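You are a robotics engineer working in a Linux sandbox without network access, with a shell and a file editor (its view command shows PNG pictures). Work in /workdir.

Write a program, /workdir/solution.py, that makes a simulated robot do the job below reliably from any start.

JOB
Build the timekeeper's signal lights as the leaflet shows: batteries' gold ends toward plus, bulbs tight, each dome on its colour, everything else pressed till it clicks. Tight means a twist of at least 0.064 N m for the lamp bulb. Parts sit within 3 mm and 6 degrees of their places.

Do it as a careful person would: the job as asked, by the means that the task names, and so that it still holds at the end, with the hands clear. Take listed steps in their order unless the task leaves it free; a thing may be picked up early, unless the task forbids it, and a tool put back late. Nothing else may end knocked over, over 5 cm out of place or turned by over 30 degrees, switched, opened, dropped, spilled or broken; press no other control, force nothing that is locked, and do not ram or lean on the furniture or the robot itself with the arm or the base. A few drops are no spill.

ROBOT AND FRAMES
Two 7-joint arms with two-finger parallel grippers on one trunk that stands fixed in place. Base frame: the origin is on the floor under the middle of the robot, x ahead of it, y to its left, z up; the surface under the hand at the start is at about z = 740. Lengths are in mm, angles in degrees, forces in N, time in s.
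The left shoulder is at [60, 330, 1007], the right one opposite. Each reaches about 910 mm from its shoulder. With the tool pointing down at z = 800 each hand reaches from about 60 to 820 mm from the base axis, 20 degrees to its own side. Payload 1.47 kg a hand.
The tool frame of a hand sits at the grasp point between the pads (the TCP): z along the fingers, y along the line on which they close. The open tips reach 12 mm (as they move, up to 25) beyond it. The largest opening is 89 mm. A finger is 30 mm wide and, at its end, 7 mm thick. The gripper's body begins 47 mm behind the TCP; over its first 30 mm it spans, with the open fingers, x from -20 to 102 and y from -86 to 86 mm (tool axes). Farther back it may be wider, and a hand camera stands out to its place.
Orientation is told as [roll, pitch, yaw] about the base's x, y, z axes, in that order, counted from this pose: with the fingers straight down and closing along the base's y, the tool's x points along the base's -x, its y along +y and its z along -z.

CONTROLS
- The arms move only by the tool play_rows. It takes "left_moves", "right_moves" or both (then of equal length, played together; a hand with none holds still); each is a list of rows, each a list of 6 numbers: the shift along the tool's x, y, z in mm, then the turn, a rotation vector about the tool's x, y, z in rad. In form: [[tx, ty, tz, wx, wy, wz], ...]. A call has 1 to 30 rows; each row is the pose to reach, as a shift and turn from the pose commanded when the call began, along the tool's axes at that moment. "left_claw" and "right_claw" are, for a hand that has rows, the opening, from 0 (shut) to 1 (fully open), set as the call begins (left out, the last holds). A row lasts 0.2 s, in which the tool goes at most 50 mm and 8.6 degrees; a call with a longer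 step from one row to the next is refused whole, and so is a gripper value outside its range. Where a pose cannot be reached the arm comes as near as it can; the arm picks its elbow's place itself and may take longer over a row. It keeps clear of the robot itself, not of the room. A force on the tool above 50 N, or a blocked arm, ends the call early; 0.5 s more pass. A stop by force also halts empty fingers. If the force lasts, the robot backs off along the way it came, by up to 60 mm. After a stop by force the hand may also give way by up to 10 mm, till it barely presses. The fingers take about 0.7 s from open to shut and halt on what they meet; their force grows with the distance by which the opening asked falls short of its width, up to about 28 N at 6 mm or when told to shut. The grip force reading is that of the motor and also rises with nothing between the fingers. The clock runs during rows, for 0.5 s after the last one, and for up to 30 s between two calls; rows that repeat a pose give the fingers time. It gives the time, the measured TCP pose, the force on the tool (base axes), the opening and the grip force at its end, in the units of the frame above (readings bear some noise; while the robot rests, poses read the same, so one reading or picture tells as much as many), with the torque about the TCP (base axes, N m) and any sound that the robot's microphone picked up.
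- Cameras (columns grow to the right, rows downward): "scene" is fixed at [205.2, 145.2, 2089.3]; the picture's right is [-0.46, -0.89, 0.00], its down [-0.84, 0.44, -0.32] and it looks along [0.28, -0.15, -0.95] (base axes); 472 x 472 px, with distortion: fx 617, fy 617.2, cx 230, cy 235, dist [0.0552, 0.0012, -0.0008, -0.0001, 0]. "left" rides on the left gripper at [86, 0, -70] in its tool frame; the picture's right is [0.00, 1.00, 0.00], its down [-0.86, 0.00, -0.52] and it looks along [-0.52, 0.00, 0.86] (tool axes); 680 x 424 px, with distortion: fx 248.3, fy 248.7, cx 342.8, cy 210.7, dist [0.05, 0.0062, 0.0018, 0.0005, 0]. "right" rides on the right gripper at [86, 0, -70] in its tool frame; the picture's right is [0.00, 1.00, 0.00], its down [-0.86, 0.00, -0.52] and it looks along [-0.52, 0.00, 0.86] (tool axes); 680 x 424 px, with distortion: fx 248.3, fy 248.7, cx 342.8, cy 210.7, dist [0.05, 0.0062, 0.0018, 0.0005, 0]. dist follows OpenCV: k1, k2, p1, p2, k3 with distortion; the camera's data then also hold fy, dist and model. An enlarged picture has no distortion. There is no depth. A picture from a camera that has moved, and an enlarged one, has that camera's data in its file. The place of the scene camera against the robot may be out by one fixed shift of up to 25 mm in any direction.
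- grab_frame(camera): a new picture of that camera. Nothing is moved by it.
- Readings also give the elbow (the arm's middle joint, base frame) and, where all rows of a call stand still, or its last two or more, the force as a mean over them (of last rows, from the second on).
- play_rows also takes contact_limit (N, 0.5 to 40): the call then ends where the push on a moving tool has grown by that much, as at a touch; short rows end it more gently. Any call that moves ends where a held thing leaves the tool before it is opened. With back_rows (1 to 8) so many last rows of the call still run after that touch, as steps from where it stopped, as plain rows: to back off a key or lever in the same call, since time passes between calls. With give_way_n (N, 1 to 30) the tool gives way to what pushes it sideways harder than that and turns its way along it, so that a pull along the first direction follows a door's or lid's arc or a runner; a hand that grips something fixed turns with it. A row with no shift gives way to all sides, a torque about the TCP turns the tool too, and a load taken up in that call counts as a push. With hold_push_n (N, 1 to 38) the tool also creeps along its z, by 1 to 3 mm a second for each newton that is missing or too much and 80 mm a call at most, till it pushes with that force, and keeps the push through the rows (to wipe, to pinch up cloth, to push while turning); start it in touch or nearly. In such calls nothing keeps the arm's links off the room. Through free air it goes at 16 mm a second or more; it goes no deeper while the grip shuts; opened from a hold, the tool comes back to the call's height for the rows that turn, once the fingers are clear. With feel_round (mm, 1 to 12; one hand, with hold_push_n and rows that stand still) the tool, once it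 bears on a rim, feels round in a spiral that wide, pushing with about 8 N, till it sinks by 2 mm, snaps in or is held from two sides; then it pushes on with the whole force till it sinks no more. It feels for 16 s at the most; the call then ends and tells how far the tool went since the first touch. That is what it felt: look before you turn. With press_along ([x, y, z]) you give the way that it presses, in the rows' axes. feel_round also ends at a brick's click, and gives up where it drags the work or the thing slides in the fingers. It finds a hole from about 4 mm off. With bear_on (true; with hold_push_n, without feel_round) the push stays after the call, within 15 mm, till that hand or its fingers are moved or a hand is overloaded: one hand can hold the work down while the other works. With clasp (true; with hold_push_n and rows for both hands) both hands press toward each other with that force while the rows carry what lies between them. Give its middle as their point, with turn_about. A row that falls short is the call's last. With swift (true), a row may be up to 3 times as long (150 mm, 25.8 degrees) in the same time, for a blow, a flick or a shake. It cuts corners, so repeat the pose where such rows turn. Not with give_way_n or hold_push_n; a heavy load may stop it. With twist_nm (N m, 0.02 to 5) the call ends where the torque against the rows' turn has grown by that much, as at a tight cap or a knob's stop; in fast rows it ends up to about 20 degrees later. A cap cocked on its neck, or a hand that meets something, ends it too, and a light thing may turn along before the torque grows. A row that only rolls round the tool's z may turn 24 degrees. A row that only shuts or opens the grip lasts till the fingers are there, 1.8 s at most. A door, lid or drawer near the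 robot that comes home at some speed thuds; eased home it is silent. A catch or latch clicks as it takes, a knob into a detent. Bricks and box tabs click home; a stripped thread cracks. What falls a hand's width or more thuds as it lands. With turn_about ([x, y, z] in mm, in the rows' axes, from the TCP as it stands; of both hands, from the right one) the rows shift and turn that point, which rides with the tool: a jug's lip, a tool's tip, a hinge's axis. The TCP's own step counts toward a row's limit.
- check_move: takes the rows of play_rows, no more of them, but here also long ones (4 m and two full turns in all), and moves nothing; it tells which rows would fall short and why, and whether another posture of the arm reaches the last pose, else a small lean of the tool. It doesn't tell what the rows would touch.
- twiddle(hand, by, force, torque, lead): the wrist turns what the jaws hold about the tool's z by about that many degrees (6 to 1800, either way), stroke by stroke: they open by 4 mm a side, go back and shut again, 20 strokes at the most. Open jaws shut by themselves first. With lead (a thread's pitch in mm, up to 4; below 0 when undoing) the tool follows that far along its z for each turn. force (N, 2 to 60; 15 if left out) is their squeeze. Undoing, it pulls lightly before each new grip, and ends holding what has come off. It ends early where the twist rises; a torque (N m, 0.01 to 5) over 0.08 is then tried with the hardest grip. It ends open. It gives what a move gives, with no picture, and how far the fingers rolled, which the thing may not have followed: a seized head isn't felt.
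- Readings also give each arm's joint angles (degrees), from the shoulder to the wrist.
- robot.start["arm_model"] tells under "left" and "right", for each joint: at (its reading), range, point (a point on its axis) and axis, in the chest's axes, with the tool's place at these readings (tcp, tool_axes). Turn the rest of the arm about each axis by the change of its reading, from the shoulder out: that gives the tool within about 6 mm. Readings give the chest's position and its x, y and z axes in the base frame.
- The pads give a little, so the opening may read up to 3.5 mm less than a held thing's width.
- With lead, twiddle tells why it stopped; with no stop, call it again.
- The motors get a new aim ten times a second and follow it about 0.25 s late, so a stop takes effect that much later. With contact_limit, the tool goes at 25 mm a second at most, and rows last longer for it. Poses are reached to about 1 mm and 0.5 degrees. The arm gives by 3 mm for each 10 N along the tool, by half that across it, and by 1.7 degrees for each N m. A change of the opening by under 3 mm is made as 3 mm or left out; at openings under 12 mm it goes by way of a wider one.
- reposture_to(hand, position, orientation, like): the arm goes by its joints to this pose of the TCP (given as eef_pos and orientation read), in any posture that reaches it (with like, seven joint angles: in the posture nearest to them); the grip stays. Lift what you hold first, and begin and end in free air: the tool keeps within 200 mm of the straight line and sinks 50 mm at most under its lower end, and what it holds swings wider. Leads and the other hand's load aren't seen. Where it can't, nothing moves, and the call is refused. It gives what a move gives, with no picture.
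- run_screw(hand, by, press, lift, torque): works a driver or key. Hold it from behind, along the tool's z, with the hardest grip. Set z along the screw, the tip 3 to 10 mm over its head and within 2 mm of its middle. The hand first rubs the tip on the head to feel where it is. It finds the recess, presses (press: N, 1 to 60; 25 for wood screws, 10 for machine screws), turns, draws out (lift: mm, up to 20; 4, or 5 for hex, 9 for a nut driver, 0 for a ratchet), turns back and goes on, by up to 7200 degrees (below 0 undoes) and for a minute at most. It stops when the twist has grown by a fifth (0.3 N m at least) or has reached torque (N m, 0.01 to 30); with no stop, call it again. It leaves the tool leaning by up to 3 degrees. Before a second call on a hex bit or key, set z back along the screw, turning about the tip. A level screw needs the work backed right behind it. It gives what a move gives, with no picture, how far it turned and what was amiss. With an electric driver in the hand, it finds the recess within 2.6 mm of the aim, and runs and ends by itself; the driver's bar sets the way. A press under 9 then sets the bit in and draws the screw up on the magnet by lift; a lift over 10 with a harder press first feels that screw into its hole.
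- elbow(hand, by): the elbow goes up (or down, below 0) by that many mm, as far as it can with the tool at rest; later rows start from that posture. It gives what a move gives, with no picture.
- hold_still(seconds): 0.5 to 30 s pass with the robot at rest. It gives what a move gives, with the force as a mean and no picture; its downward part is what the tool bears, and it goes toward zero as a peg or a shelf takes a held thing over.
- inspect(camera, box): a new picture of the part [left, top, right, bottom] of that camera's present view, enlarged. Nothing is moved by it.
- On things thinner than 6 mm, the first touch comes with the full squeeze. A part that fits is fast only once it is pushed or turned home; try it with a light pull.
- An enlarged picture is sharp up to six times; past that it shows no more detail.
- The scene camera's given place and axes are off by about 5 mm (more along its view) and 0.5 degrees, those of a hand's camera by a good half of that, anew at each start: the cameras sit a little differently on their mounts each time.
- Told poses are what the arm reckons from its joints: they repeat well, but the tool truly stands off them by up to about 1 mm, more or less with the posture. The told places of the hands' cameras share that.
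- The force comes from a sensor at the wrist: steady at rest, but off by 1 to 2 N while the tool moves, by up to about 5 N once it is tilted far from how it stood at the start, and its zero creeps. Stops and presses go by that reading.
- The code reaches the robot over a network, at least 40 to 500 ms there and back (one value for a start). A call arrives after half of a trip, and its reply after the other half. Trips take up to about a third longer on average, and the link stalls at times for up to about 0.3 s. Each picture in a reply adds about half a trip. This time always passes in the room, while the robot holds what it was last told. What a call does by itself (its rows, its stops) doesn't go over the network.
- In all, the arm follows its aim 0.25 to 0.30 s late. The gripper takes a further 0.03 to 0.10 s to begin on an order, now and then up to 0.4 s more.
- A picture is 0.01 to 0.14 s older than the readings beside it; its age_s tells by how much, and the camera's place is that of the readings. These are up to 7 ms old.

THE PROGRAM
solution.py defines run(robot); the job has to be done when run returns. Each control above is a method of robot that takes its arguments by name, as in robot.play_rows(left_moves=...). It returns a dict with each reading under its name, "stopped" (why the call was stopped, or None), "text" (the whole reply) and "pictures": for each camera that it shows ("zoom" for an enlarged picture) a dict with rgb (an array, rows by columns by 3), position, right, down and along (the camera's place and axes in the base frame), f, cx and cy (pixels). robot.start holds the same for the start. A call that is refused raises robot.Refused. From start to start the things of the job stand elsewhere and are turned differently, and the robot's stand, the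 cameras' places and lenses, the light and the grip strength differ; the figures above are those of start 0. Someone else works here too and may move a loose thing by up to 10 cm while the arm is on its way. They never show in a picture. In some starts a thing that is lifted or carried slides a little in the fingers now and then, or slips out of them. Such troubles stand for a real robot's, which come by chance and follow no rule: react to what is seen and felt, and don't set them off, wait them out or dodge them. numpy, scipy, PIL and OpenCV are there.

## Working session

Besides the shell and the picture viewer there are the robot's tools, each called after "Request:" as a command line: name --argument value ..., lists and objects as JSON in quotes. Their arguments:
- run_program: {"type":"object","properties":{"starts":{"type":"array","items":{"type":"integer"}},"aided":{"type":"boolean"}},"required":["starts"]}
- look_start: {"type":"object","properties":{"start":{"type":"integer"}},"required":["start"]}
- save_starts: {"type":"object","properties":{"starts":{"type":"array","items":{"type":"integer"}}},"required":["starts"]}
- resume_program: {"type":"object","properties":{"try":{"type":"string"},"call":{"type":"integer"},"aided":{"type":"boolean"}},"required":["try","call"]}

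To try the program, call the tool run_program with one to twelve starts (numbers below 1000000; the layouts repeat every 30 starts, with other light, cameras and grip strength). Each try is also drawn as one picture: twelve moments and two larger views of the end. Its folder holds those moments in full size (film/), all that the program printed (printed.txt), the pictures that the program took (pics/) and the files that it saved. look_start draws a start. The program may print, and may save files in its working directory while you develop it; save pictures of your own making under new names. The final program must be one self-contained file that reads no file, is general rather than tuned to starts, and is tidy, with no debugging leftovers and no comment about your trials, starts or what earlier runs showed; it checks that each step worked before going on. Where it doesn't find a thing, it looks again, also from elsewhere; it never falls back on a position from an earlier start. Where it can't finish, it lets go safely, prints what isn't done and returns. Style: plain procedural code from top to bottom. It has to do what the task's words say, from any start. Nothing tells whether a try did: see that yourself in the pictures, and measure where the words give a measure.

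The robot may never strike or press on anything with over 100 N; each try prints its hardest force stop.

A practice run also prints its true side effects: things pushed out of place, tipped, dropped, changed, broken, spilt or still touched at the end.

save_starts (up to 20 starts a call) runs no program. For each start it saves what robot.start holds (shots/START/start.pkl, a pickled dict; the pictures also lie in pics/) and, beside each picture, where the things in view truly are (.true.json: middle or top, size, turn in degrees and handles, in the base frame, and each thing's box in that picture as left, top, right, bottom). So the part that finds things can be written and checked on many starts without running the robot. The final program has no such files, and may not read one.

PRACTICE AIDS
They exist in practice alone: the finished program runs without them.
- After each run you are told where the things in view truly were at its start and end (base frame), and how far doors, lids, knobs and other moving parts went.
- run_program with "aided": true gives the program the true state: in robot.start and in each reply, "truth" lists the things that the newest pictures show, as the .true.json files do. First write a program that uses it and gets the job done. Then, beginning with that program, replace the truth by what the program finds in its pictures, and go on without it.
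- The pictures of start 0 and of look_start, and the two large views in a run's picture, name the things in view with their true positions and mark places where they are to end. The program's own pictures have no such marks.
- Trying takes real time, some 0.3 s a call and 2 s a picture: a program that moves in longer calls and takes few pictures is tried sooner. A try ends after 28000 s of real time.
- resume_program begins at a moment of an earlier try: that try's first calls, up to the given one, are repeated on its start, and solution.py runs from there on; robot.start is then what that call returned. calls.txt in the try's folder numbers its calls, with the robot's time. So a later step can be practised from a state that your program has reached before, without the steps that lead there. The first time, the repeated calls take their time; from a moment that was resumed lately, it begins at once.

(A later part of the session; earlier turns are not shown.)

```bash
cd /workdir; cat src/10_core.py src/20_shapes.py src/30_motion.py
```

```text
"""Builds the timekeeper's signal lights in the order of the leaflet.

The hand cameras survey the table and are calibrated on the case's coloured rings. Each part is then
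found by fitting its outline, taken with a planned grip, checked in the hand and put in its seat.
Lengths are in mm, angles in degrees and forces in N.
"""
import itertools
import math

import cv2
import numpy as np
from scipy.optimize import least_squares
from scipy.spatial.transform import Rotation

HANDS = ("left", "right")
UP = np.array([0.0, 0.0, 1.0])
FINGERS_DOWN = np.diag([-1.0, 1.0, -1.0])
CAMERA_AT = np.array([86.0, 0.0, -70.0])
CAMERA_PITCH = 31.1
FULL_OPENING = 88.7
TABLE = 740.0
DECK = TABLE + 38.0
SIDE = {"left": 1, "right": -1}
PARKING = np.array([230.0, 620.0, 1030.0])

link = {}       # the robot
reading = {}    # its newest readings
aim = {}        # per hand, the pose last commanded
arm = {}        # per hand, the arm's joints with all angles at zero
mount = {}      # per hand, the correction of its camera's place
balance = {}    # per hand, the gains that take out its camera's colour cast
held = {}       # per hand, the part that it holds and that part's pose in the tool's frame
world = dict(parts=[], blocks=[], leaflet=[], case=None, clicks=0, stale=False, mishaps=[], mirages=[])


class Setback(Exception):
    """A step did not work out and may be tried again."""


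# ---------------------------------------------------------------- geometry

def turn(axis, degrees):
    return Rotation.from_rotvec(np.multiply.outer(np.radians(degrees), np.asarray(axis, float))).as_matrix()


def unit(v):
    return v / np.maximum(np.linalg.norm(v, axis=-1, keepdims=True), 1e-9)


def heading_of(v):
    return math.degrees(math.atan2(v[1], v[0]))


def angle_between(a, b):
    return np.degrees(np.arccos(np.clip(np.sum(unit(a) * unit(b), axis=-1), -1, 1)))


def rotation_between(A, B):
    return math.degrees(Rotation.from_matrix(A.T @ B).magnitude())


def tilted(heading, tilt):
    """Tool axes with the camera's side toward that heading and raised by that tilt."""
    return turn(UP, heading) @ turn([0, -1, 0], tilt) @ np.diag([1.0, -1.0, -1.0])


def compose(a, b):
    """Poses are pairs of a place and axes; b is given in the frame of a."""
    return a[0] + a[1] @ b[0], a[1] @ b[1]


def invert(a):
    return -a[1].T @ a[0], a[1].T


def place(pose, points):
    return pose[0] + np.asarray(points, float) @ pose[1].T


def raised(pose, height):
    return pose[0] + UP * height, pose[1]


# ---------------------------------------------------------------- kinematics

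def read_arm(hand, start):
    model = start["arm_model"][hand]
    points, axes = np.array(model["point"], float), unit(np.array(model["axis"], float))
    tcp, tool = np.array(model["tcp"], float), np.array(model["tool_axes"], float).T
    for j in range(7):
        back = turn(axes[j], -model["at"][j])
        points[j + 1:] = (points[j + 1:] - points[j]) @ back.T + points[j]
        axes[j + 1:] = axes[j + 1:] @ back.T
        tcp, tool = back @ (tcp - points[j]) + points[j], back @ tool
    chest = np.array(start["chest position"], float), np.array(start["chest axes"], float).T
    axes = axes @ chest[1].T
    low, high = np.array(model["range"], float).T + [[6], [-6]]
    low[3] = 26
    arm[hand] = dict(points=place(chest, points), axes=axes, tool=compose(chest, (tcp, tool)), low=low, high=high,
                     skew=np.array([np.cross(np.eye(3), a) for a in axes]))


def forward(hand, joints):
    """For rows of joint angles: the tool's places and axes, and the joints' places and axes."""
    model, angles = arm[hand], np.radians(joints)
    R, t = np.tile(np.eye(3), (len(angles), 1, 1)), np.zeros((len(angles), 3))
    points, axes = np.empty((2, len(angles), 7, 3))
    for j, skew in enumerate(model["skew"]):
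        points[:, j], axes[:, j] = R @ model["points"][j] + t, R @ model["axes"][j]
        angle = angles[:, j, None, None]
        R = R @ (np.eye(3) + np.sin(angle) * skew + (1 - np.cos(angle)) * (skew @ skew))
        t = points[:, j] - R @ model["points"][j]
    return R @ model["tool"][0] + t, R @ model["tool"][1], points, axes


def inverse(hand, p, R, like=None):
    """Joint angles for rows of tool poses, with the elbow up, and a cost that is infinite out of reach."""
    model = arm[hand]
    wrist = p - 200 * R[:, :, 2] - model["points"][0]
    joints = np.tile([0.0, 20, 0, 90, 0, 60, 0], (len(p), 1))
    joints[:, 0] = np.degrees(np.arctan2(wrist[:, 1], wrist[:, 0])) * model["axes"][0][2]
    if like is not None:
        joints[:, :6] = like[:6]
    for step in range(36):
        at, axes, points, spins = forward(hand, joints)
        error = np.hstack([(p - at) / 300, R[:, :, 2] - axes[:, :, 2]])
        J = np.concatenate([np.cross(spins, at[:, None] - points) / 300, np.cross(spins, axes[:, None, :, 2])], 2)
        J = J[:, :6].transpose(0, 2, 1)
        drift = -np.radians(joints[:, :6]) * [0, 0, 0.4, 0, 0.25, 0] * (step < 24 and like is None)
        damped = J @ J.transpose(0, 2, 1) + (2e-3 if step < 24 else 2e-4) * np.eye(6)
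        rest = np.linalg.solve(damped, error[:, :, None] - J @ drift[:, :, None])
        change = drift + (J.transpose(0, 2, 1) @ rest)[:, :, 0]
        change *= np.minimum(1, 0.35 / np.maximum(np.abs(change).max(1, keepdims=True), 1e-9))
        joints[:, :6] = np.clip(joints[:, :6] + np.degrees(change), model["low"][:6], model["high"][:6])
    at, axes, _, spins = forward(hand, joints)
    joints[:, 6] = np.degrees(np.arctan2(np.sum(np.cross(axes[:, :, 0], R[:, :, 0]) * spins[:, 6], 1),
                                         np.sum(axes[:, :, 0] * R[:, :, 0], 1)))
    miss = np.linalg.norm(p - at, axis=1) + 3 * angle_between(axes[:, :, 2], R[:, :, 2])
    size = np.abs(joints)
    cost = (np.maximum(45 - joints[:, 3], 0) * 0.6 + np.maximum(joints[:, 3] - 148, 0) * 1.5
            + np.maximum(size[:, 6] - 130, 0) * 0.4 + np.maximum(size[:, 4] - 45, 0) * 0.3 + size[:, 2] * 0.1)
    from_other = np.linalg.norm(p[:, :2] - PARKING[:2] * [1, -SIDE[hand]], axis=1)
    from_shoulder = np.linalg.norm(wrist + [0, 2 * model["points"][0][1], 0], axis=1)
    cost += np.maximum(500 - from_other, 0) * 0.1 + np.maximum(380 - from_shoulder, 0) * 0.1
    for other, (place_then, axes_then) in world["mishaps"]:
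        alike = (np.linalg.norm(p - place_then, axis=1) < 130) & (np.sum(R * axes_then, (1, 2)) > 2.75)
        cost += 10 * alike * (other == hand)
    usable = ((miss < 0.7) & (size[:, 6] < model["high"][6]) & (size[:, 4] < 110) & (joints[:, 3] < 166)
              & (from_other > 280) & (from_shoulder > 280))
    return joints, np.where(usable, cost, np.inf)


# ---------------------------------------------------------------- shapes and clearances

def lathe(*profile):
    """Points of a turned body from pairs of height and radius."""
    angles = np.radians(np.arange(0, 360, 7.5))
    return np.array([[r * math.cos(a), r * math.sin(a), z] for z, r in profile for a in angles])


def lattice(xs, ys, zs):
    return np.array([[x, y, z] for x in xs for y in ys for z in zs], float)


# Each kind of part, about its middle, with z toward its top (a battery's: toward its gold end):
# its body in convex pieces, half its size, the height at which it is gripped, how far past that the finger tips
# may reach (best first), how it can rest (a tilt, a roll and its middle's height; the usual way first),
# how it may be propped up, and the edge of the hollow in its underside, if that is what tells its ends apart.
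KINDS = {
    "battery": dict(body=[lathe((-25, 12), (-24.2, 12.8), (22.6, 12.8), (23.4, 12))],
                    half=(12.8, 12.8, 25), grip=0, over=(8, 5.5, 3.5), rests=[(90, 0, 12.8), (0, 0, 25)]),
    "cover": dict(body=[lattice((-61.1, 61.1), (-20.3, 20.3), (-16.4, 16.4))],
                  half=(61.3, 20.4, 16.4), grip=0, over=(6.5, 2, -3),
                  rests=[(0, 0, 16.4), (90, 0, 61.3), (90, 90, 20.4), (180, 0, 16.4)],
                  hollow=lattice((-58.6, 58.6), (-17.8, 17.8), [-16.4])),
    "cap": dict(body=[lathe((-9.7, 15.9), (6.2, 15.9), (9.7, 13))],
                half=(15.9, 15.9, 9.7), grip=0, over=(5, 2, -1),
                rests=[(0, 0, 9.7), (90, 0, 15.9), (180, 0, 9.7)], hollow=lathe((-8.7, 5.15))),
    "reflector": dict(body=[lathe((-8, 19.5), (-7, 20.5), (8, 20.5))],
                      half=(20.5, 20.5, 8), grip=0, over=(-0.5, -2, 2),
                      rests=[(0, 0, 8), (90, 0, 20.5), (180, 0, 8)], hollow=lathe((-8, 11.5))),
    "bulb": dict(body=[lathe((25.8, 0), (25, 5.6), (22, 10.6), (18, 13.3), (13, 14.1), (8, 14.1), (2, 12.6), (-5, 8.2)),
                       lathe((-5, 8.2), (-11.2, 7.5)), lathe((-11.2, 5.6), (-23.2, 5.4), (-24.2, 3))],
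                 half=(14.1, 14.1, 26), grip=11, over=(9, 6.5, 4.5), rests=[(76, 0, 11.6), (170, 0, 25.8)]),
    "dome": dict(body=[lathe((-33.5, 26.8), (17.8, 26.7), (25, 23.7), (30, 17.4), (32.3, 11.3), (33.5, 0))],
                 half=(26.9, 26.9, 33.5), grip=0, over=(12, 8, 4),
                 rests=[(90, 0, 26.8), (0, 0, 33.5), (180, 0, 33.5), (133, 0, 34), (158, 0, 34.3)],
                 propped=[(27, 0, 42)]),
}

# Places on the case, in its own frame: the origin lies under its middle on the floor.
SOCKETS = {"green": (-82.0, 34.7), "amber": (0.0, 34.7), "red": (82.0, 34.7)}
CELLS = ((-77.2, -43.3), (-22.5, -43.3))
BAY = (-49.9, -43.3)
STEM = (74.3, -43.3)

# The leaflet's steps: each part's kind and colour, and where its middle sits in the end.
STEPS = ([("battery", "red and gold", (x, y, DECK + 15)) for x, y in CELLS]
         + [("cover", "white", (*BAY, DECK + 17)), ("cap", "white", (*STEM, DECK + 14))]
         + [("reflector", "metal", (x, y, DECK + 8)) for x, y in SOCKETS.values()]
         + [("bulb", "grey", (x, y, DECK + 31)) for x, y in SOCKETS.values()]
         + [("dome", colour, (x, y, DECK + 33.5)) for colour, (x, y) in SOCKETS.items()])


def block(pose, half, turned=False):
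    """An obstacle: a box, or a cylinder about its z axis."""
    return pose[0], pose[1], np.array(half, float), turned


def part_blocks(part):
    pose, kind = part["pose"], part["kind"]
    if kind == "bulb":
        return [block((place(pose, [0, 0, 11]), pose[1]), (13.5, 13.5, 13.5), True),
                block((place(pose, [0, 0, -13]), pose[1]), (8, 8, 13), True)]
    return [block(pose, KINDS[kind]["half"], kind != "cover")]


def case_blocks():
    def standing(x, y, half_x, half_y, top, turned=False):
        middle = place(world["case"], [x, y, (TABLE + top) / 2])
        return block((middle, world["case"][1]), (half_x, half_y, (top - TABLE) / 2), turned)

    blocks = [standing(0, 0, 130, 78, DECK), standing(*STEM, 5, 5, DECK + 16, True)]
    for x, y in SOCKETS.values():
        blocks += [standing(x, y, 10.3, 10.3, DECK + 20, True), standing(x, y, 23.5, 23.5, DECK + 5, True)]
    for x, y in CELLS:
        for end in (-1, 1):
            blocks += [standing(x + 21 * end, y, 3, 16.4, DECK + 12), standing(x + 27 * end, y, 1.5, 9, DECK + 19)]
    return blocks


def obstacles(without=None):
    """Everything known to stand on the table."""
    blocks = world["blocks"] + world["leaflet"] + (case_blocks() if world["case"] else [])
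    carried = [part for part, _ in held.values()]
    for part in world["parts"]:
        if part["pose"] is not None and not any(part is other for other in carried + [without]):
            blocks += part_blocks(part)
    return blocks


def distance_to(points, blocks, ground=TABLE):
    """How far each point is from the ground and the blocks; below zero within them."""
    gap = points[..., 2] - ground
    flat = points.reshape(-1, 3)
    low, high = flat.min(0, initial=np.inf) - 40, flat.max(0, initial=-np.inf) + 40
    for middle, axes, half, turned in blocks:
        extent = np.abs(axes) @ half
        if (middle + extent < low).any() or (middle - extent > high).any():
            continue
        x, y, z = np.moveaxis(np.abs((points - middle) @ axes), -1, 0)
        sides = [np.hypot(x, y) - half[0], z - half[2]] if turned else [x - half[0], y - half[1], z - half[2]]
        outside = np.sqrt(sum(np.maximum(side, 0) ** 2 for side in sides))
        gap = np.minimum(gap, outside + np.minimum(np.max(sides, 0), 0))
    return gap


def tip_length(opening):
    """How far the finger tips reach beyond the TCP."""
    return math.sqrt(55 ** 2 - (35.5 - (FULL_OPENING - opening) / 2) ** 2) - 30


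def hand_pieces(opening):
    """The hand as convex pieces in the tool's frame: two pads, then the parts behind them."""
    tip, inner = tip_length(opening), opening / 2
    pads, links = [], []
    for side in (-1, 1):
        pads.append(np.vstack([lattice((-15, -7.5, 0, 7.5, 15), (inner, inner + 7), (tip, tip - 9, tip - 22, tip - 38)),
                               lattice((-7, 7), [inner + 12], (tip - 9, tip - 22))]) * [1, side, 1])
        links.append(np.vstack([lattice((-14, 14), (inner - 2, inner + 14, inner + 27), (tip - 40, tip - 56)),
                                lattice((-10, 10), [inner + 42], (tip - 70, tip - 85)),
                                lattice((-14, 14), (12, 40), [-62])]) * [1, side, 1])
    body = np.vstack([lattice((-20, 0, 20), (-45, -22, 0, 22, 45), [-47]),
                      lattice((-30, 30), (-50, 0, 50), (-85, -120)), lattice((-48,), (-20, 0, 20), (-85, -125)),
                      lathe((-155, 42), (-200, 45), (-250, 60))[::6]])
    camera = lattice((70, 87, 104), (-14, 14), (-60, -78, -96))
    return pads + links + [body, camera]


def clearance(p, R, points, blocks):
    """For rows of tool poses, the least distance of points that ride with the tool from the blocks."""
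    return distance_to(p[:, None] + points @ R.transpose(0, 2, 1), blocks).min(1)


def riding_points(hand):
    """Points all over a hand and what it holds."""
    points = hand_pieces(reading[hand + "_opening"])
    if hand in held:
        part, pose = held[hand]
        half = np.array(KINDS[part["kind"]]["half"])
        points.append(place(pose, lattice((-1, 0, 1), (-1, 0, 1), (-1, 0, 1)) * half))
    return np.vstack(points)


# ---------------------------------------------------------------- moving

def call(control, **arguments):
    reply = getattr(link["robot"], control)(**arguments)
    reading.update({name: value for name, value in reply.items() if name.startswith(HANDS)})
    heard = str(reply.get("heard") or "")
    world["clicks"] += "snap" in heard or "click" in heard
    return reply


def tool_pose(hand):
    axes = Rotation.from_euler("xyz", reading[hand + "_orientation"], degrees=True).as_matrix() @ FINGERS_DOWN
    return np.array(reading[hand + "_eef_pos"], float), axes


def is_at(hand, pose, within=3.0):
    p, R = tool_pose(hand)
    return np.linalg.norm(p - pose[0]) < within and rotation_between(R, pose[1]) < within


def play(hand, poses, opening=None, **options):
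    """Plays tool poses as rows and keeps track of the commanded pose. Tells why it stopped, or None."""
    back = invert(aim[hand])
    rows = [np.r_[p, Rotation.from_matrix(R).as_rotvec()].tolist() for p, R in (compose(back, x) for x in poses)]
    if opening is not None:
        options[hand + "_claw"] = float(np.clip(opening / FULL_OPENING, 0, 1))
    reply = call("play_rows", **{hand + "_moves": rows}, **options)
    aim[hand] = poses[-1]
    if reply["stopped"] or "hold_push_n" in options or "out of reach" in reply["text"]:
        aim[hand] = tool_pose(hand)
    return reply["stopped"]


def move(hand, pose, step=40.0, rest=1, **options):
    """Moves the tool in a straight line."""
    p, R = aim[hand]
    spin = Rotation.from_matrix(R.T @ pose[1]).as_rotvec()
    count = math.ceil(max(min(np.linalg.norm(pose[0] - p) / step, 24), math.degrees(np.linalg.norm(spin)) / 7, 1))
    poses = [(p + (pose[0] - p) * s, R @ Rotation.from_rotvec(spin * s).as_matrix())
             for s in np.arange(1, count + 1) / count]
    return play(hand, poses + poses[-1:] * rest, **options)


def set_opening(hand, opening):
    if abs(opening - reading[hand + "_opening"]) > 2:
        play(hand, [aim[hand]] * 3, opening)


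def reposture(hand, pose, joints):
    """Goes to a pose by the joints. Tells whether the robot found a way."""
    angles = Rotation.from_matrix(pose[1] @ FINGERS_DOWN).as_euler("xyz", degrees=True)
    try:
        reply = call("reposture_to", hand=hand, position=pose[0].tolist(), orientation=angles.tolist(),
                     like=joints.tolist())
    except link["robot"].Refused:
        return False
    aim[hand] = pose
    if reply["stopped"] or not is_at(hand, pose, 10):
        aim[hand] = tool_pose(hand)
        raise Setback("the arm stopped on its way: %s" % reply["stopped"])
    return True


def route(hand, goal, goal_joints):
    """Three legs of joint angles (up, across, down), no higher than it takes to keep clear of what stands about."""
    ends = [tool_pose(hand), goal]
    blocks, points = obstacles(), riding_points(hand)
    stops = [np.array(reading[hand + "_joint angles"], float)] * 2 + [goal_joints] * 2
    best = -np.inf, None
    for height in (0, 860, 900, 950, 1000, 1050, 1100):
        for via, (p, R) in enumerate(ends, 1):
            if height > p[2]:
                inward = (arm[hand]["points"][0] - p) * [1, 1, 0]
                pull = np.clip(np.linalg.norm(inward) - 640, 0, 0.35 * (height - p[2]))
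                above = p + UP * (height - p[2]) + unit(inward) * pull
                (higher,), (cost,) = inverse(hand, above[None], R[None], stops[via])
                higher[6] = np.clip(stops[via][6] + (higher[6] - stops[via][6] + 180) % 360 - 180, -172, 172)
                if np.abs(higher - stops[via]).max() < (70 if np.isfinite(cost) else 25):
                    stops[via] = higher
        legs = [np.linspace(a, b, int(np.abs(b - a).max() * 2) + 1) for a, b in zip(stops, stops[1:])]
        gaps = []
        for leg in legs:
            p, R, joints, _ = forward(hand, np.vstack([leg[::4], leg[-1]]))
            forearm = np.linspace(joints[:, 3], joints[:, 5], 5, axis=1)
            gaps.append(np.minimum(clearance(p, R, points, blocks), distance_to(forearm, blocks).min(1) - 60))
            if leg is legs[1]:
                over_table = clearance(p, R, points, [])
        spare = min(gaps[0].min() - min(gaps[0][0] - 3, 20), gaps[1].min() - 26, over_table.min() - 66,
                    gaps[2].min() - np.clip(gaps[2][-1] - 3, 0, 20))
        if spare > best[0] and min(gaps[1].min(), gaps[2].min(), gaps[0].min() - min(gaps[0][0] - 3, 0)) > 0:
            best = spare, legs
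        if spare >= 0:
            break
    if best[1] is None:
        raise Setback("no free way leads there")
    return best[1]


def follow(hand, poses):
    """Plays a dense path of tool poses as rows."""
    rows = [aim[hand]]
    for pose, following in zip(poses, poses[1:]):
        if np.linalg.norm(following[0] - rows[-1][0]) > 25 or rotation_between(following[1], rows[-1][1]) > 7.5:
            rows.append(pose)
    if play(hand, rows[1:] + poses[-1:] * 2) or not is_at(hand, poses[-1], 10):
        aim[hand] = tool_pose(hand)
        raise Setback("the arm fell short on its way")


def glide(hand, leg, end=None):
    """Goes along a path of joint angles: by the joints, in pieces if need be, or else by rows."""
    p, R, _, _ = forward(hand, leg)
    poses = list(zip(p, R))[:-1] + [end or (p[-1], R[-1])]
    off_line = np.linalg.norm(np.cross(p - p[0], unit(p[-1] - p[0])), axis=1).max()
    if off_line < 150 and p[:, 2].min() > min(p[0, 2], p[-1, 2]) - 35 and reposture(hand, poses[-1], leg[-1]):
        return
    if len(leg) < 60:
        follow(hand, poses)
    else:
        glide(hand, leg[:len(leg) // 2 + 1])
        glide(hand, leg[len(leg) // 2:], end)


def travel(hand, goal):
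    """Takes the tool through free air to a pose, with the other arm out of the way."""
    if link["working"] not in (None, hand):
        park(link["working"])
    link.update(working=hand, goal=(hand, goal))
    joints, cost = inverse(hand, goal[0][None], goal[1][None])
    if not np.isfinite(cost[0]):
        raise Setback("a pose is out of reach")
    if not is_at(hand, aim[hand], 1.5):
        aim[hand] = tool_pose(hand)
    legs = [leg for leg in route(hand, goal, joints[0]) if len(leg) > 2]
    for leg in legs:
        glide(hand, leg, goal if leg is legs[-1] else None)
    if aim[hand] is not goal or not is_at(hand, goal, 1.0):
        move(hand, goal)


def travel_above(hand, pose, highest, lowest):
    """Takes the tool above a pose, as high as the arm's reach allows between these two heights."""
    heights = np.linspace(highest, lowest, 4)
    _, costs = inverse(hand, pose[0] + heights[:, None] * UP, np.tile(pose[1], (4, 1, 1)))
    travel(hand, raised(pose, heights[np.isfinite(costs).argmax()]))


def park(hand):
    link["working"] = hand
    travel(hand, (PARKING * [1, SIDE[hand], 1], tilted(60 * SIDE[hand], 0)))
    link["working"] = None
```

```bash
cd /workdir; cat src/80_plan.py
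```

```text
# ---------------------------------------------------------------- planning grips

PITCHED = np.array([tilted(0, pitch) for pitch in range(-165, 181, 15)])
RELAY_COST = 45
HOVER = {"battery": 32, "cover": 42, "cap": 26, "reflector": 32, "bulb": 32, "dome": 70}    # clear over the seat
PINCH_SHIFTS = {"cover": (0, -15, 15, -30, 30, -45, 45), "dome": (0, -12, -24), "battery": (0, -14, 14)}


def width_of(part):
    return part.get("pinched") or 2 * KINDS[part["kind"]]["half"][1]


def grip_openings(part):
    """The opening on the part, and the one at which the fingers come and go."""
    return width_of(part), width_of(part) + 14


def rolls_of(part):
    """The turns about its own axis that leave a part looking the same."""
    return np.arange(0, 360, 180 if part["kind"] == "cover" else 15)


def ways_to_lay(part):
    """The ways of resting that are steady enough for putting a part down."""
    rests = KINDS[part["kind"]]["rests"]
    return [rest for rest in rests[:{"battery": 1, "bulb": 1, "dome": 2}.get(part["kind"])] if not rest[1]]


def way_off(R):
    """For tool axes: the steepest way up that does not sweep the open fingers across what lies between them."""
    return unit(UP - R[..., 1] * R[..., 2:, 1])


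def backed_off(pose, distance):
    return pose[0] + way_off(pose[1]) * distance, pose[1]


def room_for_hand(p, R, openings, blocks):
    """For rows of tool poses: the clearance beyond the least that the pads and the rest of the hand need."""
    spare = np.inf
    for opening in openings:
        pieces = hand_pieces(opening)
        spare = np.minimum(spare, clearance(p, R, np.vstack(pieces[:2]), blocks) - 2)
        spare = np.minimum(spare, clearance(p, R, np.vstack(pieces[2:]), blocks) - 7)
    return spare


def room_on_way(p, R, openings, blocks):
    """The same all along the way to and from these poses."""
    spare = room_for_hand(p, R, openings, blocks)
    for height in (25, 50):
        rows = spare >= 0
        on_way = room_for_hand(*backed_off((p[rows], R[rows]), height), [max(openings) + 6], blocks)
        spare[rows] = np.minimum(spare[rows], on_way + 3)
    return spare


def pose_costs(hand, p, R, spare, above=60):
    """What speaks against each tool pose: tight room, and a strained arm there or that far above."""
    costs = np.where(spare >= 0, np.maximum(6 - spare, 0) * 2, np.inf)
    for height in (0, above):
        rows = np.isfinite(costs)
        if rows.any():
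            costs[rows] += inverse(hand, *backed_off((p[rows], R[rows]), height))[1] / 2
    return costs


def grip_options(part, pose, lean_cost, above=60):
    """Tries every grip on a part that has this pose.

    A grip is a pitch of the tool against the part and a seat of the pads on it; a roll about the part's axis is free.
    Gives for each hand the least cost of each grip, and the tool's places and axes that have it.
    """
    kind = KINDS[part["kind"]]
    seats = [(over, shift, 3 * rank + abs(shift) * 0.7) for rank, over in enumerate(kind["over"])
             for shift in ((0, -7, 7) if rank else (0,))]
    offsets = np.array([[shift, 0, tip_length(width_of(part)) - over] for over, shift, _ in seats])
    R = np.repeat((pose[1] @ turn(UP, rolls_of(part)) @ PITCHED[:, None])[:, None], len(seats), 1)
    p = place(pose, [0, 0, kind["grip"]]) - (R @ offsets[:, None, :, None])[..., 0]
    lean, bank = angle_between(R[..., 2], -UP), np.abs(angle_between(R[..., 1], UP) - 90)
    plain = lean * lean_cost + bank * 0.8 + np.array(seats)[:, 2:]
    rows = (lean < 66) & (bank < 33)
    spare = room_on_way(p[rows], R[rows], grip_openings(part), obstacles(part))
    options = {}
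    for hand in HANDS:
        costs = np.full(rows.shape, np.inf)
        costs[rows] = plain[rows] + pose_costs(hand, p[rows], R[rows], spare, above)
        best = (*np.indices(rows.shape[:2]), costs.argmin(2))
        options[hand] = costs[best].ravel(), p[best].reshape(-1, 3), R[best].reshape(-1, 3, 3)
    return options


def best_transfer(takes, gives):
    """The cheapest hand and grip for two sets of options: the cost, the hand, and the tool's two poses."""
    plans = []
    for hand in gives:
        (take, *start), (give, *end) = takes[hand], gives[hand]
        grip = np.argmin(take + give)
        plans.append(dict(cost=take[grip] + give[grip], hand=hand, take=(start[0][grip], start[1][grip]),
                          give=(end[0][grip], end[1][grip])))
    return min(plans, key=lambda plan: plan["cost"])


def strains(spots):
    """For each hand, how far these places lie outside its easy reach."""
    return [np.maximum(np.abs(np.linalg.norm((spots - arm[hand]["points"][0])[..., :2], axis=-1) - 500) - 110, 0)
            for hand in HANDS]


def free_spots(part):
    """Bare places for putting a part down, within easy reach of both hands or of one."""
    bare = cv2.distanceTransform(world["bare"].astype(np.uint8), cv2.DIST_L2, 5)[::5, ::5] * 2
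    spots = np.dstack([CHART[::5, ::5], np.full(bare.shape, TABLE + 15)])
    room = np.minimum(bare, distance_to(spots, obstacles(part), 0)) - max(KINDS[part["kind"]]["half"])
    strain = strains(spots)
    chosen = []
    for cost in (strain[0] + strain[1], strain[0], strain[1]):
        cost = cost * 0.3 + np.maximum(75 - room, 0) + 0.02 * np.linalg.norm(spots - part["pose"][0], axis=2)
        cost[room < 12] = np.inf
        for spot in chosen:
            cost[np.linalg.norm(spots - spot, axis=2) < 100] = np.inf
        if np.isfinite(cost.min()):
            chosen.append(spots[np.unravel_index(cost.argmin(), cost.shape)])
    return chosen


def plan_relay(part, takes, gives):
    """Plans to lay a part down where and how it can best be taken to its seat."""
    best = dict(cost=np.inf)
    for spot, rest in itertools.product(free_spots(part), ways_to_lay(part)):
        for heading in headings_of(part["kind"], rest, 45):
            pose = resting(spot, heading, rest)
            there = grip_options(part, pose, 0.3)
            plan = best_transfer(takes, there)
            plan["cost"] += RELAY_COST + min(best_transfer(there, gives)["cost"], 400 + rest[0])
            if plan["cost"] < best["cost"]:
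                best = dict(plan, goal=pose, to_seat=False)
    return best


def plan_transfer(part, seat, relays=None):
    """Plans a part's way to its seat, or failing that to a better place on the table."""
    takes, gives = grip_options(part, part["pose"], 0.3), grip_options(part, seat, 0.5, HOVER[part["kind"]] + 30)
    plan = dict(best_transfer(takes, gives), goal=seat, to_seat=True)
    if distance_to(body_points(part["kind"], part["pose"]), obstacles(part), 0).min() < -3.5:
        plan["cost"] += 4 * RELAY_COST      # It must be propped up in a way that the picture did not tell.
    if relays is not None and plan["cost"] > (RELAY_COST + 45) * (1 + relays):
        plan = min(plan, plan_relay(part, takes, gives), key=lambda plan: plan["cost"])
    return plan


def plan_from_above(point, beyond, openings, part, most_lean, headings=range(0, 360, 15)):
    """A hand and a tool pose, as upright as the reach allows, with a point on a part that far beyond the TCP."""
    plans = []
    for hand in HANDS:
        outward = unit((point - arm[hand]["points"][0]) * [1, 1, 0])
        trials = list(itertools.product(np.linspace(0, most_lean, 6), headings))
        R = np.array([turn(np.cross(outward, UP), lean) @ tilted(heading, 0) for lean, heading in trials])
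        p = point - R[:, :, 2] * beyond
        costs = pose_costs(hand, p, R, room_on_way(p, R, openings, obstacles(part)))
        costs[np.isinf(inverse(hand, p + UP * 50, R)[1])] = np.inf
        costs += np.array(trials)[:, 0] * 40 / most_lean + 8 * (hand != link["working"])
        costs += 0.03 * angle_between(R[:, :, 0], aim[hand][1][:, 0])
        plans.append((costs.min(), hand, (p[costs.argmin()], R[costs.argmin()])))
    cost, hand, pose = min(plans, key=lambda plan: plan[:2])
    if not np.isfinite(cost):
        raise Setback("no hand can reach the %s from above" % part["kind"])
    return hand, pose


def pinches(part):
    """Ways to pinch a part however it lies, across or along it: a place for the tips, their heading and a width."""
    kind, body = part["kind"], body_points(part["kind"], part["pose"])
    length = part["pose"][1][:, 0 if kind == "cover" else 2]
    overs = (6, 2.5, -10) if kind == "cover" else (6, 2.5)
    for over, shift, side in itertools.product(overs, PINCH_SHIFTS.get(kind, [0]), (0, 90)):
        heading = heading_of(length) + side
        across = tilted(heading, 0)[:, 1]
        reach = body @ across
        ends = np.array([body[reach < reach.min() + 6].mean(0), body[reach > reach.max() - 6].mean(0)])
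        if np.ptp(reach) < 72 and angle_between(ends[1] - ends[0], across) < 30 and not (side and shift):
            yield np.r_[ends.mean(0)[:2], ends[:, 2].min() - over] + length * shift, heading, np.ptp(reach)


def seat_pose(kind, spot):
    """Where a part sits in the end; a battery has its gold end toward the plus signs."""
    return compose(world["case"], (np.array(spot, float), turn([0, 1, 0], 90 if kind == "battery" else 0)))
```

```bash
cd /workdir; sed -n 1,360p src/90_job.py
```

```text
# ---------------------------------------------------------------- keeping track of things

ATTEMPTS = 10
SURVEYS = ((0, 230), (45, 340), (-55, 120), (-20, 460))    # how far ahead and aside the cameras go


def set_case(pose):
    world["case"] = np.r_[pose[0][:2], 0], turn(UP, heading_of(pose[1][:, 0]))
    for part in world["parts"]:
        if part["seat"]:
            part["pose"] = seat_pose(part["kind"], part["seat"])


def loose_parts(kind, colour):
    return [part for part in world["parts"] if (part["kind"], part["colour"]) == (kind, colour) and not part["seat"]]


def open_steps():
    return [step for step in STEPS if all(part["seat"] != step[2] for part in world["parts"])]


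def chart_table(views):
    """Notes the loose parts and the obstacles that these pictures show."""
    world["parts"] = [part for part in world["parts"] if part["seat"]]
    missing = [step[:2] for step in open_steps()]
    for tipped_too in (False, True):
        for part in agreed([part for view in views for part in sight(view, dict.fromkeys(missing), tipped_too)]):
            taken = [other["pose"][0] for other in world["parts"]] + world["mirages"] * int(part["score"] < 0.55)
            apart = all(np.linalg.norm(spot - part["pose"][0]) > 22 for spot in taken)
            if (part["kind"], part["colour"]) in missing and apart:
                missing.remove((part["kind"], part["colour"]))
                world["parts"].append(dict(part, seat=None))
    find_obstacles(views)


def survey(ahead, aside):
    """Pictures of the whole table from above."""
    views, axes = [], tilted(0, 16)
    for hand, side in (("right", -1), ("left", 1)):
        for x in (420, 590, 760):
            travel(hand, (np.array([x + ahead, aside * side, 1160]) - axes @ CAMERA_AT, axes))
            views.append(enlarged(hand, [124, 0, 560, 272]))
    return views


def ring_views(hand):
    """Pictures of the rings with the hand turned three ways."""
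    rings = place(world["case"], [[x, y, DECK] for x, y in SOCKETS.values()])
    outward, views = unit((rings[1] - arm[hand]["points"][0]) * [1, 1, 0]), []
    for side, distance, slants in ((-80, 190, (-12, 0)), (0, 260, (0, 12, 24)), (80, 190, (-12, 0))):
        headings = heading_of(outward) + side + np.array([-20, 0, 20])
        for nearer in (0, 60, 120):
            try:
                go_to_view(rings[1] - outward * nearer, [hand], distance, headings, slants)
            except Setback:
                continue
            views.append(picture_of(hand, rings, 40))
            break
    return views


def get_bearings():
    """Finds the case, calibrates the cameras on it and charts the table."""
    for hand in HANDS[::-1]:
        park(hand)
    views, surveys = [], iter(SURVEYS)
    for ahead, aside in surveys:
        views += survey(ahead, aside)
        balance_colours(views)
        world["case"] = find_case(views)
        if world["case"]:
            break
    else:
        raise Setback("the case is nowhere to be seen")
    chart_table(views)
    find_leaflet(views)
    calibrate(ring_views("left") + ring_views("right"))
    views = [corrected(view, mount[view["hand"]]) for view in views]
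    chart_table(views)
    for ahead, aside in surveys:
        if sum(part["score"] > 0.5 for part in world["parts"]) < len(STEPS):
            views += survey(ahead, aside)
            chart_table(views)
    find_leaflet(views)


def chart_again(kind, colour, attempt):
    """Charts the table anew, from more and more places till all loose parts of that kind show clearly.

    One that does not is taken to lie on the case, if it went missing there or has long been looked for.
    """
    views, needed = [], [step[:2] for step in open_steps()].count((kind, colour))
    lost_by_case = any(map(is_on_case, loose_parts(kind, colour)))
    for count, (ahead, aside) in enumerate(SURVEYS):
        views += survey(ahead, aside)
        if count >= attempt // 3:
            update_case(views)
            chart_table(views)
            if sum(part["score"] > 0.55 for part in loose_parts(kind, colour)) == needed:
                break
    else:
        if lost_by_case or attempt % 3 == 2 or not loose_parts(kind, colour):
            somewhere = raised(world["case"], DECK + 40)
            world["parts"].append(dict(kind=kind, colour=colour, pose=somewhere, seat=None, score=0))
    world["stale"] = False


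def mask_known_parts(view):
    """Marks as hidden what the seated and the held parts cover in a picture."""
    in_sight = [(part["pose"], part) for part in world["parts"] if part["seat"]]
    in_sight += [(compose(view["tool"], pose), part) for part, pose in held.values()]
    for pose, part in in_sight:
        cover = cv2.dilate(silhouette(view, pose, KINDS[part["kind"]]["body"]), np.ones((5, 5)))
        view["unhidden"] = unhidden(view) * (1 - cover)


def update_case(views):
    """Fits the case to its rings; searches the pictures for it if they are not where they were. Tells how it went."""
    for view in views:
        mask_known_parts(view)
    freedom = 5, 5, 0.5, 0.001, 0.001, 0.7
    pose, on_edge, seen = fit_outline(views, world["case"], RINGS, "ring", freedom, (5, 3, 2, 1.2))
    if on_edge < 0.6 or seen * len(views) < 0.12:
        rough = find_case(views)
        pose, on_edge, seen = fit_case(views, rough, (7, 4, 2.5, 1.5, 1.2)) if rough else (None, 0, 0)
        if on_edge < 0.6 or seen * len(views) < 0.4:
            return False
    set_case(pose)
    return True


def look_at_case(hand):
    rings = place(world["case"], [[x, y, DECK] for x, y in SOCKETS.values()])
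    return update_case([picture_of(hand, rings, 40)])


def fit_loose(views, part, pose, reaches):
    """Fits a loose part as it rests or, if that is clearly better, as propped up by what is beside it."""
    fit = fit_part(views, part, pose, (3, 3, 0.3, 0.3, 0.3, 4), reaches=reaches)
    if is_beside_something(part["kind"], pose):
        propped = fit_part(views, part, pose, (3, 3, 4, 6, 6, 4), reaches=reaches)
        if propped[1] > fit[1] + 0.1 and body_points(part["kind"], propped[0])[:, 2].min() > TABLE - 2:
            return propped
    return fit


def find_again(view, part):
    """The pose of a loose part in a close picture; None if it does not show there."""
    mask_known_parts(view)
    kind, before = part["kind"], part["pose"]
    others = [other["pose"][0] for other in world["parts"] if other is not part]
    found = [seen for seen in sight(view, [(kind, part["colour"])])
             if all(np.linalg.norm(other - seen["pose"][0]) > 15 for other in others)]
    pose, on_edge, in_view = fit_loose([view], part, before, (6, 4, 2.5, 1.5, 1.2))
    if part["score"] > 0.5 and on_edge * in_view > 0.65:
        found.append(dict(pose=pose, score=0.6 * on_edge * in_view))
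    if not found:
        return None
    pose = max(found, key=lambda seen: seen["score"] - np.linalg.norm(seen["pose"][0] - before[0]) / 150)["pose"]
    if "hollow" in KINDS[kind] and pose[1][:, 2] @ before[1][:, 2] < -0.7:
        pose = end_for_end(pose)
    return end_for_end(pose) if is_reversed(view, kind, pose) else pose


def locate(part):
    """Takes a close look at a loose part from above or, if it does not show, from aslant. Gives the picture."""
    misses = 0
    for _ in range(5):
        before = part["pose"]
        hand = go_to_view(before[0], HANDS, 200 + 60 * misses, slants=SLANTS[misses * 3:], part=part)
        view = picture_of(hand, before[0], 55 + 70 * misses + max(KINDS[part["kind"]]["half"]))
        part["pose"] = find_again(view, part) or before
        if part["pose"] is before:
            misses += 1
            if misses > 1:
                break
        elif np.linalg.norm(part["pose"][0] - before[0]) < 30 and abs(part["pose"][1][:, 2] @ before[1][:, 2]) > 0.7:
            part["pose"] = fit_loose([view], part, part["pose"], (3, 2, 1.2))[0]
            return view
    world["mirages"].append(part["pose"][0])
    world["stale"] = True
    raise Setback("the %s is not where it was" % part["kind"])


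def is_in_seat(pose, seat):
    off = pose[0] - seat[0]
    return np.linalg.norm(off[:2]) < 4.5 and off[2] < 11 and angle_between(pose[1][:, 2], seat[1][:, 2]) < 14


def locate_on_case(part):
    """Looks for a part on the case from three sides. Gives the last picture."""
    kind, deck, views = part["kind"], place(world["case"], lattice((-130, 130), (-78, 78), [DECK])), []
    for side in (0, 120, 240):
        hand = go_to_view(deck.mean(0) + UP * 15, HANDS, 270, side + np.arange(-40, 41, 20), (24,))
        set_opening(hand, FULL_OPENING)
        views.append(picture_of(hand, deck, 25))
    update_case([dict(view) for view in views])
    match, part["pose"] = find_fallen(views, kind, part["colour"])
    if match < LEAST_MATCH[kind]:
        world["parts"] = [other for other in world["parts"] if other is not part]
        raise Setback("no loose %s shows on the case" % kind)
    for *sort, spot in open_steps():
        if sort == [kind, part["colour"]] and is_in_seat(part["pose"], seat_pose(kind, spot)):
            part.update(seat=spot, pose=seat_pose(kind, spot), presses=0)
            raise Setback("the %s turns out to be in a seat" % kind)
    return views[-1]


# ---------------------------------------------------------------- taking and placing

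# How a held part may have slid: how far down, and by what pitch.
SLIDES = ((0, 0), (4, 0), (8, 0), (13, 0), (-4, 0), (0, -10), (0, 10), (0, -22), (0, 22), (6, -12), (6, 12))


def is_gripping(hand, part):
    return -5 < reading[hand + "_opening"] - width_of(part) < 8


def check_grip(hand):
    if not is_gripping(hand, held[hand][0]):
        raise Setback("the %s has slipped out" % held[hand][0]["kind"])


def part_picture(hand, part, pose, margin=14):
    corners = lattice((-1, 1), (-1, 1), (-1, 1)) * KINDS[part["kind"]]["half"]
    return picture_of(hand, place(pose, corners), margin)


def close_in(part, plan, top_view):
    """Brings the open fingers over a part and fits the planned grip to a last look. Tells whether it still serves."""
    hand, grip = plan["hand"], compose(invert(part["pose"]), plan["take"])
    set_opening(hand, grip_openings(part)[1] + 6)
    travel(hand, backed_off(plan["take"], 50))
    views = [top_view, part_picture(hand, part, part["pose"])]
    pose, _, _ = fit_loose(views, part, part["pose"], (6, 4, 2.5))
    pose, on_edge, _ = fit_part(views[1:], part, pose, (2, 2, 0.3, 0.3, 0.3, 2), reaches=(4, 2.5, 1.5, 1.2))
    if on_edge < 0.4:
        raise Setback("the %s is not between the fingers" % part["kind"])
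    part["pose"] = pose
    if is_reversed(views[1], part["kind"], pose):
        part["pose"] = end_for_end(pose)
        return False
    p, R = plan["take"] = compose(pose, grip)
    spare = room_for_hand(p[None], R[None], grip_openings(part), obstacles(part))
    return np.isfinite(pose_costs(hand, p[None], R[None], spare + 4, 40)[0])


def take(part, plan):
    """Takes a part up with the planned grip."""
    hand, pose = plan["hand"], plan["take"]
    move(hand, backed_off(pose, 40), opening=grip_openings(part)[1], rest=2)
    stopped = move(hand, pose, step=4, contact_limit=6)
    if not is_at(hand, pose, 2.5 if stopped else 5):
        world["stale"] = True
        raise Setback("the fingers did not get down beside the %s" % part["kind"])
    play(hand, [aim[hand]] * 4, 0)
    if not is_gripping(hand, part):
        raise Setback("the fingers did not close on the %s" % part["kind"])
    pose_in_hand = compose(invert(tool_pose(hand)), part["pose"])
    pose_in_hand[0][1] = 0
    held[hand] = part, pose_in_hand
    move(hand, raised(aim[hand], 50), step=12)
    check_grip(hand)


def fit_in_hand(view, part, pose):
    """A held part's pose and score, trying places farther down and other pitches in case it has slid."""
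    view["unhidden"] = cv2.erode(np.ones(view["rgb"].shape[:2], np.float32), np.ones((7, 7)), borderValue=0)
    axes, pose = view["tool"][1], compose(view["tool"], pose)
    down = unit(-axes[2] * [1, 0, 1] + [0, 0, 0.3])
    best, end_on = (-1, None), abs(facing(view, pose)) > 0.9 and part["kind"] != "cover"
    for drop, pitch in SLIDES:
        if pitch and end_on:    # Seen along its axis, a round part's outline tells nothing of its pitch.
            continue
        doubt = (0.04 + 0.004 * abs(drop)) * (drop != 0) + (0.09 + 0.007 * abs(pitch)) * (pitch != 0)
        freedom = (2, 1, 2, 0.7, 4, 0.7) if pitch else (1.2, 1, 1.2, 0.7, 1, 0.7)
        start = nudged(pose, np.r_[down * drop, 0, pitch, 0], axes)
        found, on_edge, _ = fit_part([view], part, start, freedom, reaches=(3.5, 2.5, 1.5, 1.2), axes=axes,
                                     any_edge=0.12)
        best = max(best, (on_edge - doubt, found), key=lambda fit: fit[0])
    return best[1], best[0]


def look_in_hand(hand):
    """Measures how the held part sits between the fingers."""
    check_grip(hand)
    part, pose = held[hand]
    view = part_picture(hand, part, compose(tool_pose(hand), pose))
    found, score = fit_in_hand(view, part, pose)
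    if score < 0.3:
        raise Setback("the %s does not show clearly in the hand" % part["kind"])
    if is_reversed(view, part["kind"], found):
        found = end_for_end(found)
    held[hand] = part, compose(invert(view["tool"]), found)


def tool_for(hand, goal, axes):
    """The tool pose, nearest to these axes, that puts the held part at its goal."""
    part, pose = held[hand]
    carried = axes @ pose[1]
    if part["kind"] == "cover":
        wanted = goal[1] @ turn(UP, 0 if carried[:, 0] @ goal[1][:, 0] > 0 else 180)
    else:
        wanted = Rotation.align_vectors([goal[1][:, 2]], [carried[:, 2]])[0].as_matrix() @ carried
    return compose((goal[0], wanted), invert(pose))


def measured_tool_for(hand, goal, axes):
    """The same after a look at the held part, provided that the hand still fits there."""
    look_in_hand(hand)
    part, (p, R) = held[hand][0], tool_for(hand, goal, axes)
    room = room_for_hand(p[None] + UP, R[None], grip_openings(part)[:1], obstacles())[0]
    if room < -2.5 or rotation_between(R, axes) > 45:
        raise Setback("the %s sits too badly in the fingers" % part["kind"])
    return p, R


def let_go(hand):
    """Opens the fingers and draws them off upward."""
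    part, pose = held.pop(hand)
    part["pose"] = compose(tool_pose(hand), pose)
    play(hand, [raised(aim[hand], 0.3)] * 4, grip_openings(part)[1])
    part["pinched"] = None
    move(hand, backed_off(aim[hand], 45), step=10)


def lay_down(hand, goal, axes):
    part = held[hand][0]
    travel(hand, raised(tool_for(hand, goal, axes), 40))
    pose = measured_tool_for(hand, goal, axes)
    if rotation_between(pose[1], aim[hand][1]) > 10:
        travel(hand, raised(pose, 40))
    move(hand, raised(pose, 10), step=10)
    move(hand, raised(pose, -4), step=1.2, contact_limit=4)
    let_go(hand)
    part["pose"] = goal


def height_over(hand, goal):
    return (compose(tool_pose(hand), held[hand][1])[0] - goal[0])[2]


def downward(hand):
    return (aim[hand][1].T @ -UP).tolist()


def ease_off(hand):
    """Lets the tool give way till it hardly presses."""
    play(hand, [aim[hand]] * 8, hold_push_n=1.5, give_way_n=2, press_along=downward(hand))


def make_sure_of_case(hand):
    """Finds the case from where the hand is or, if its rings are hidden there, from a better place."""
    if look_at_case(hand):
        return
    back = aim[hand]
    if not look_at_case(go_to_view(place(world["case"], [*SOCKETS["amber"], DECK]), [hand], 240)):
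        world["stale"] = True
```

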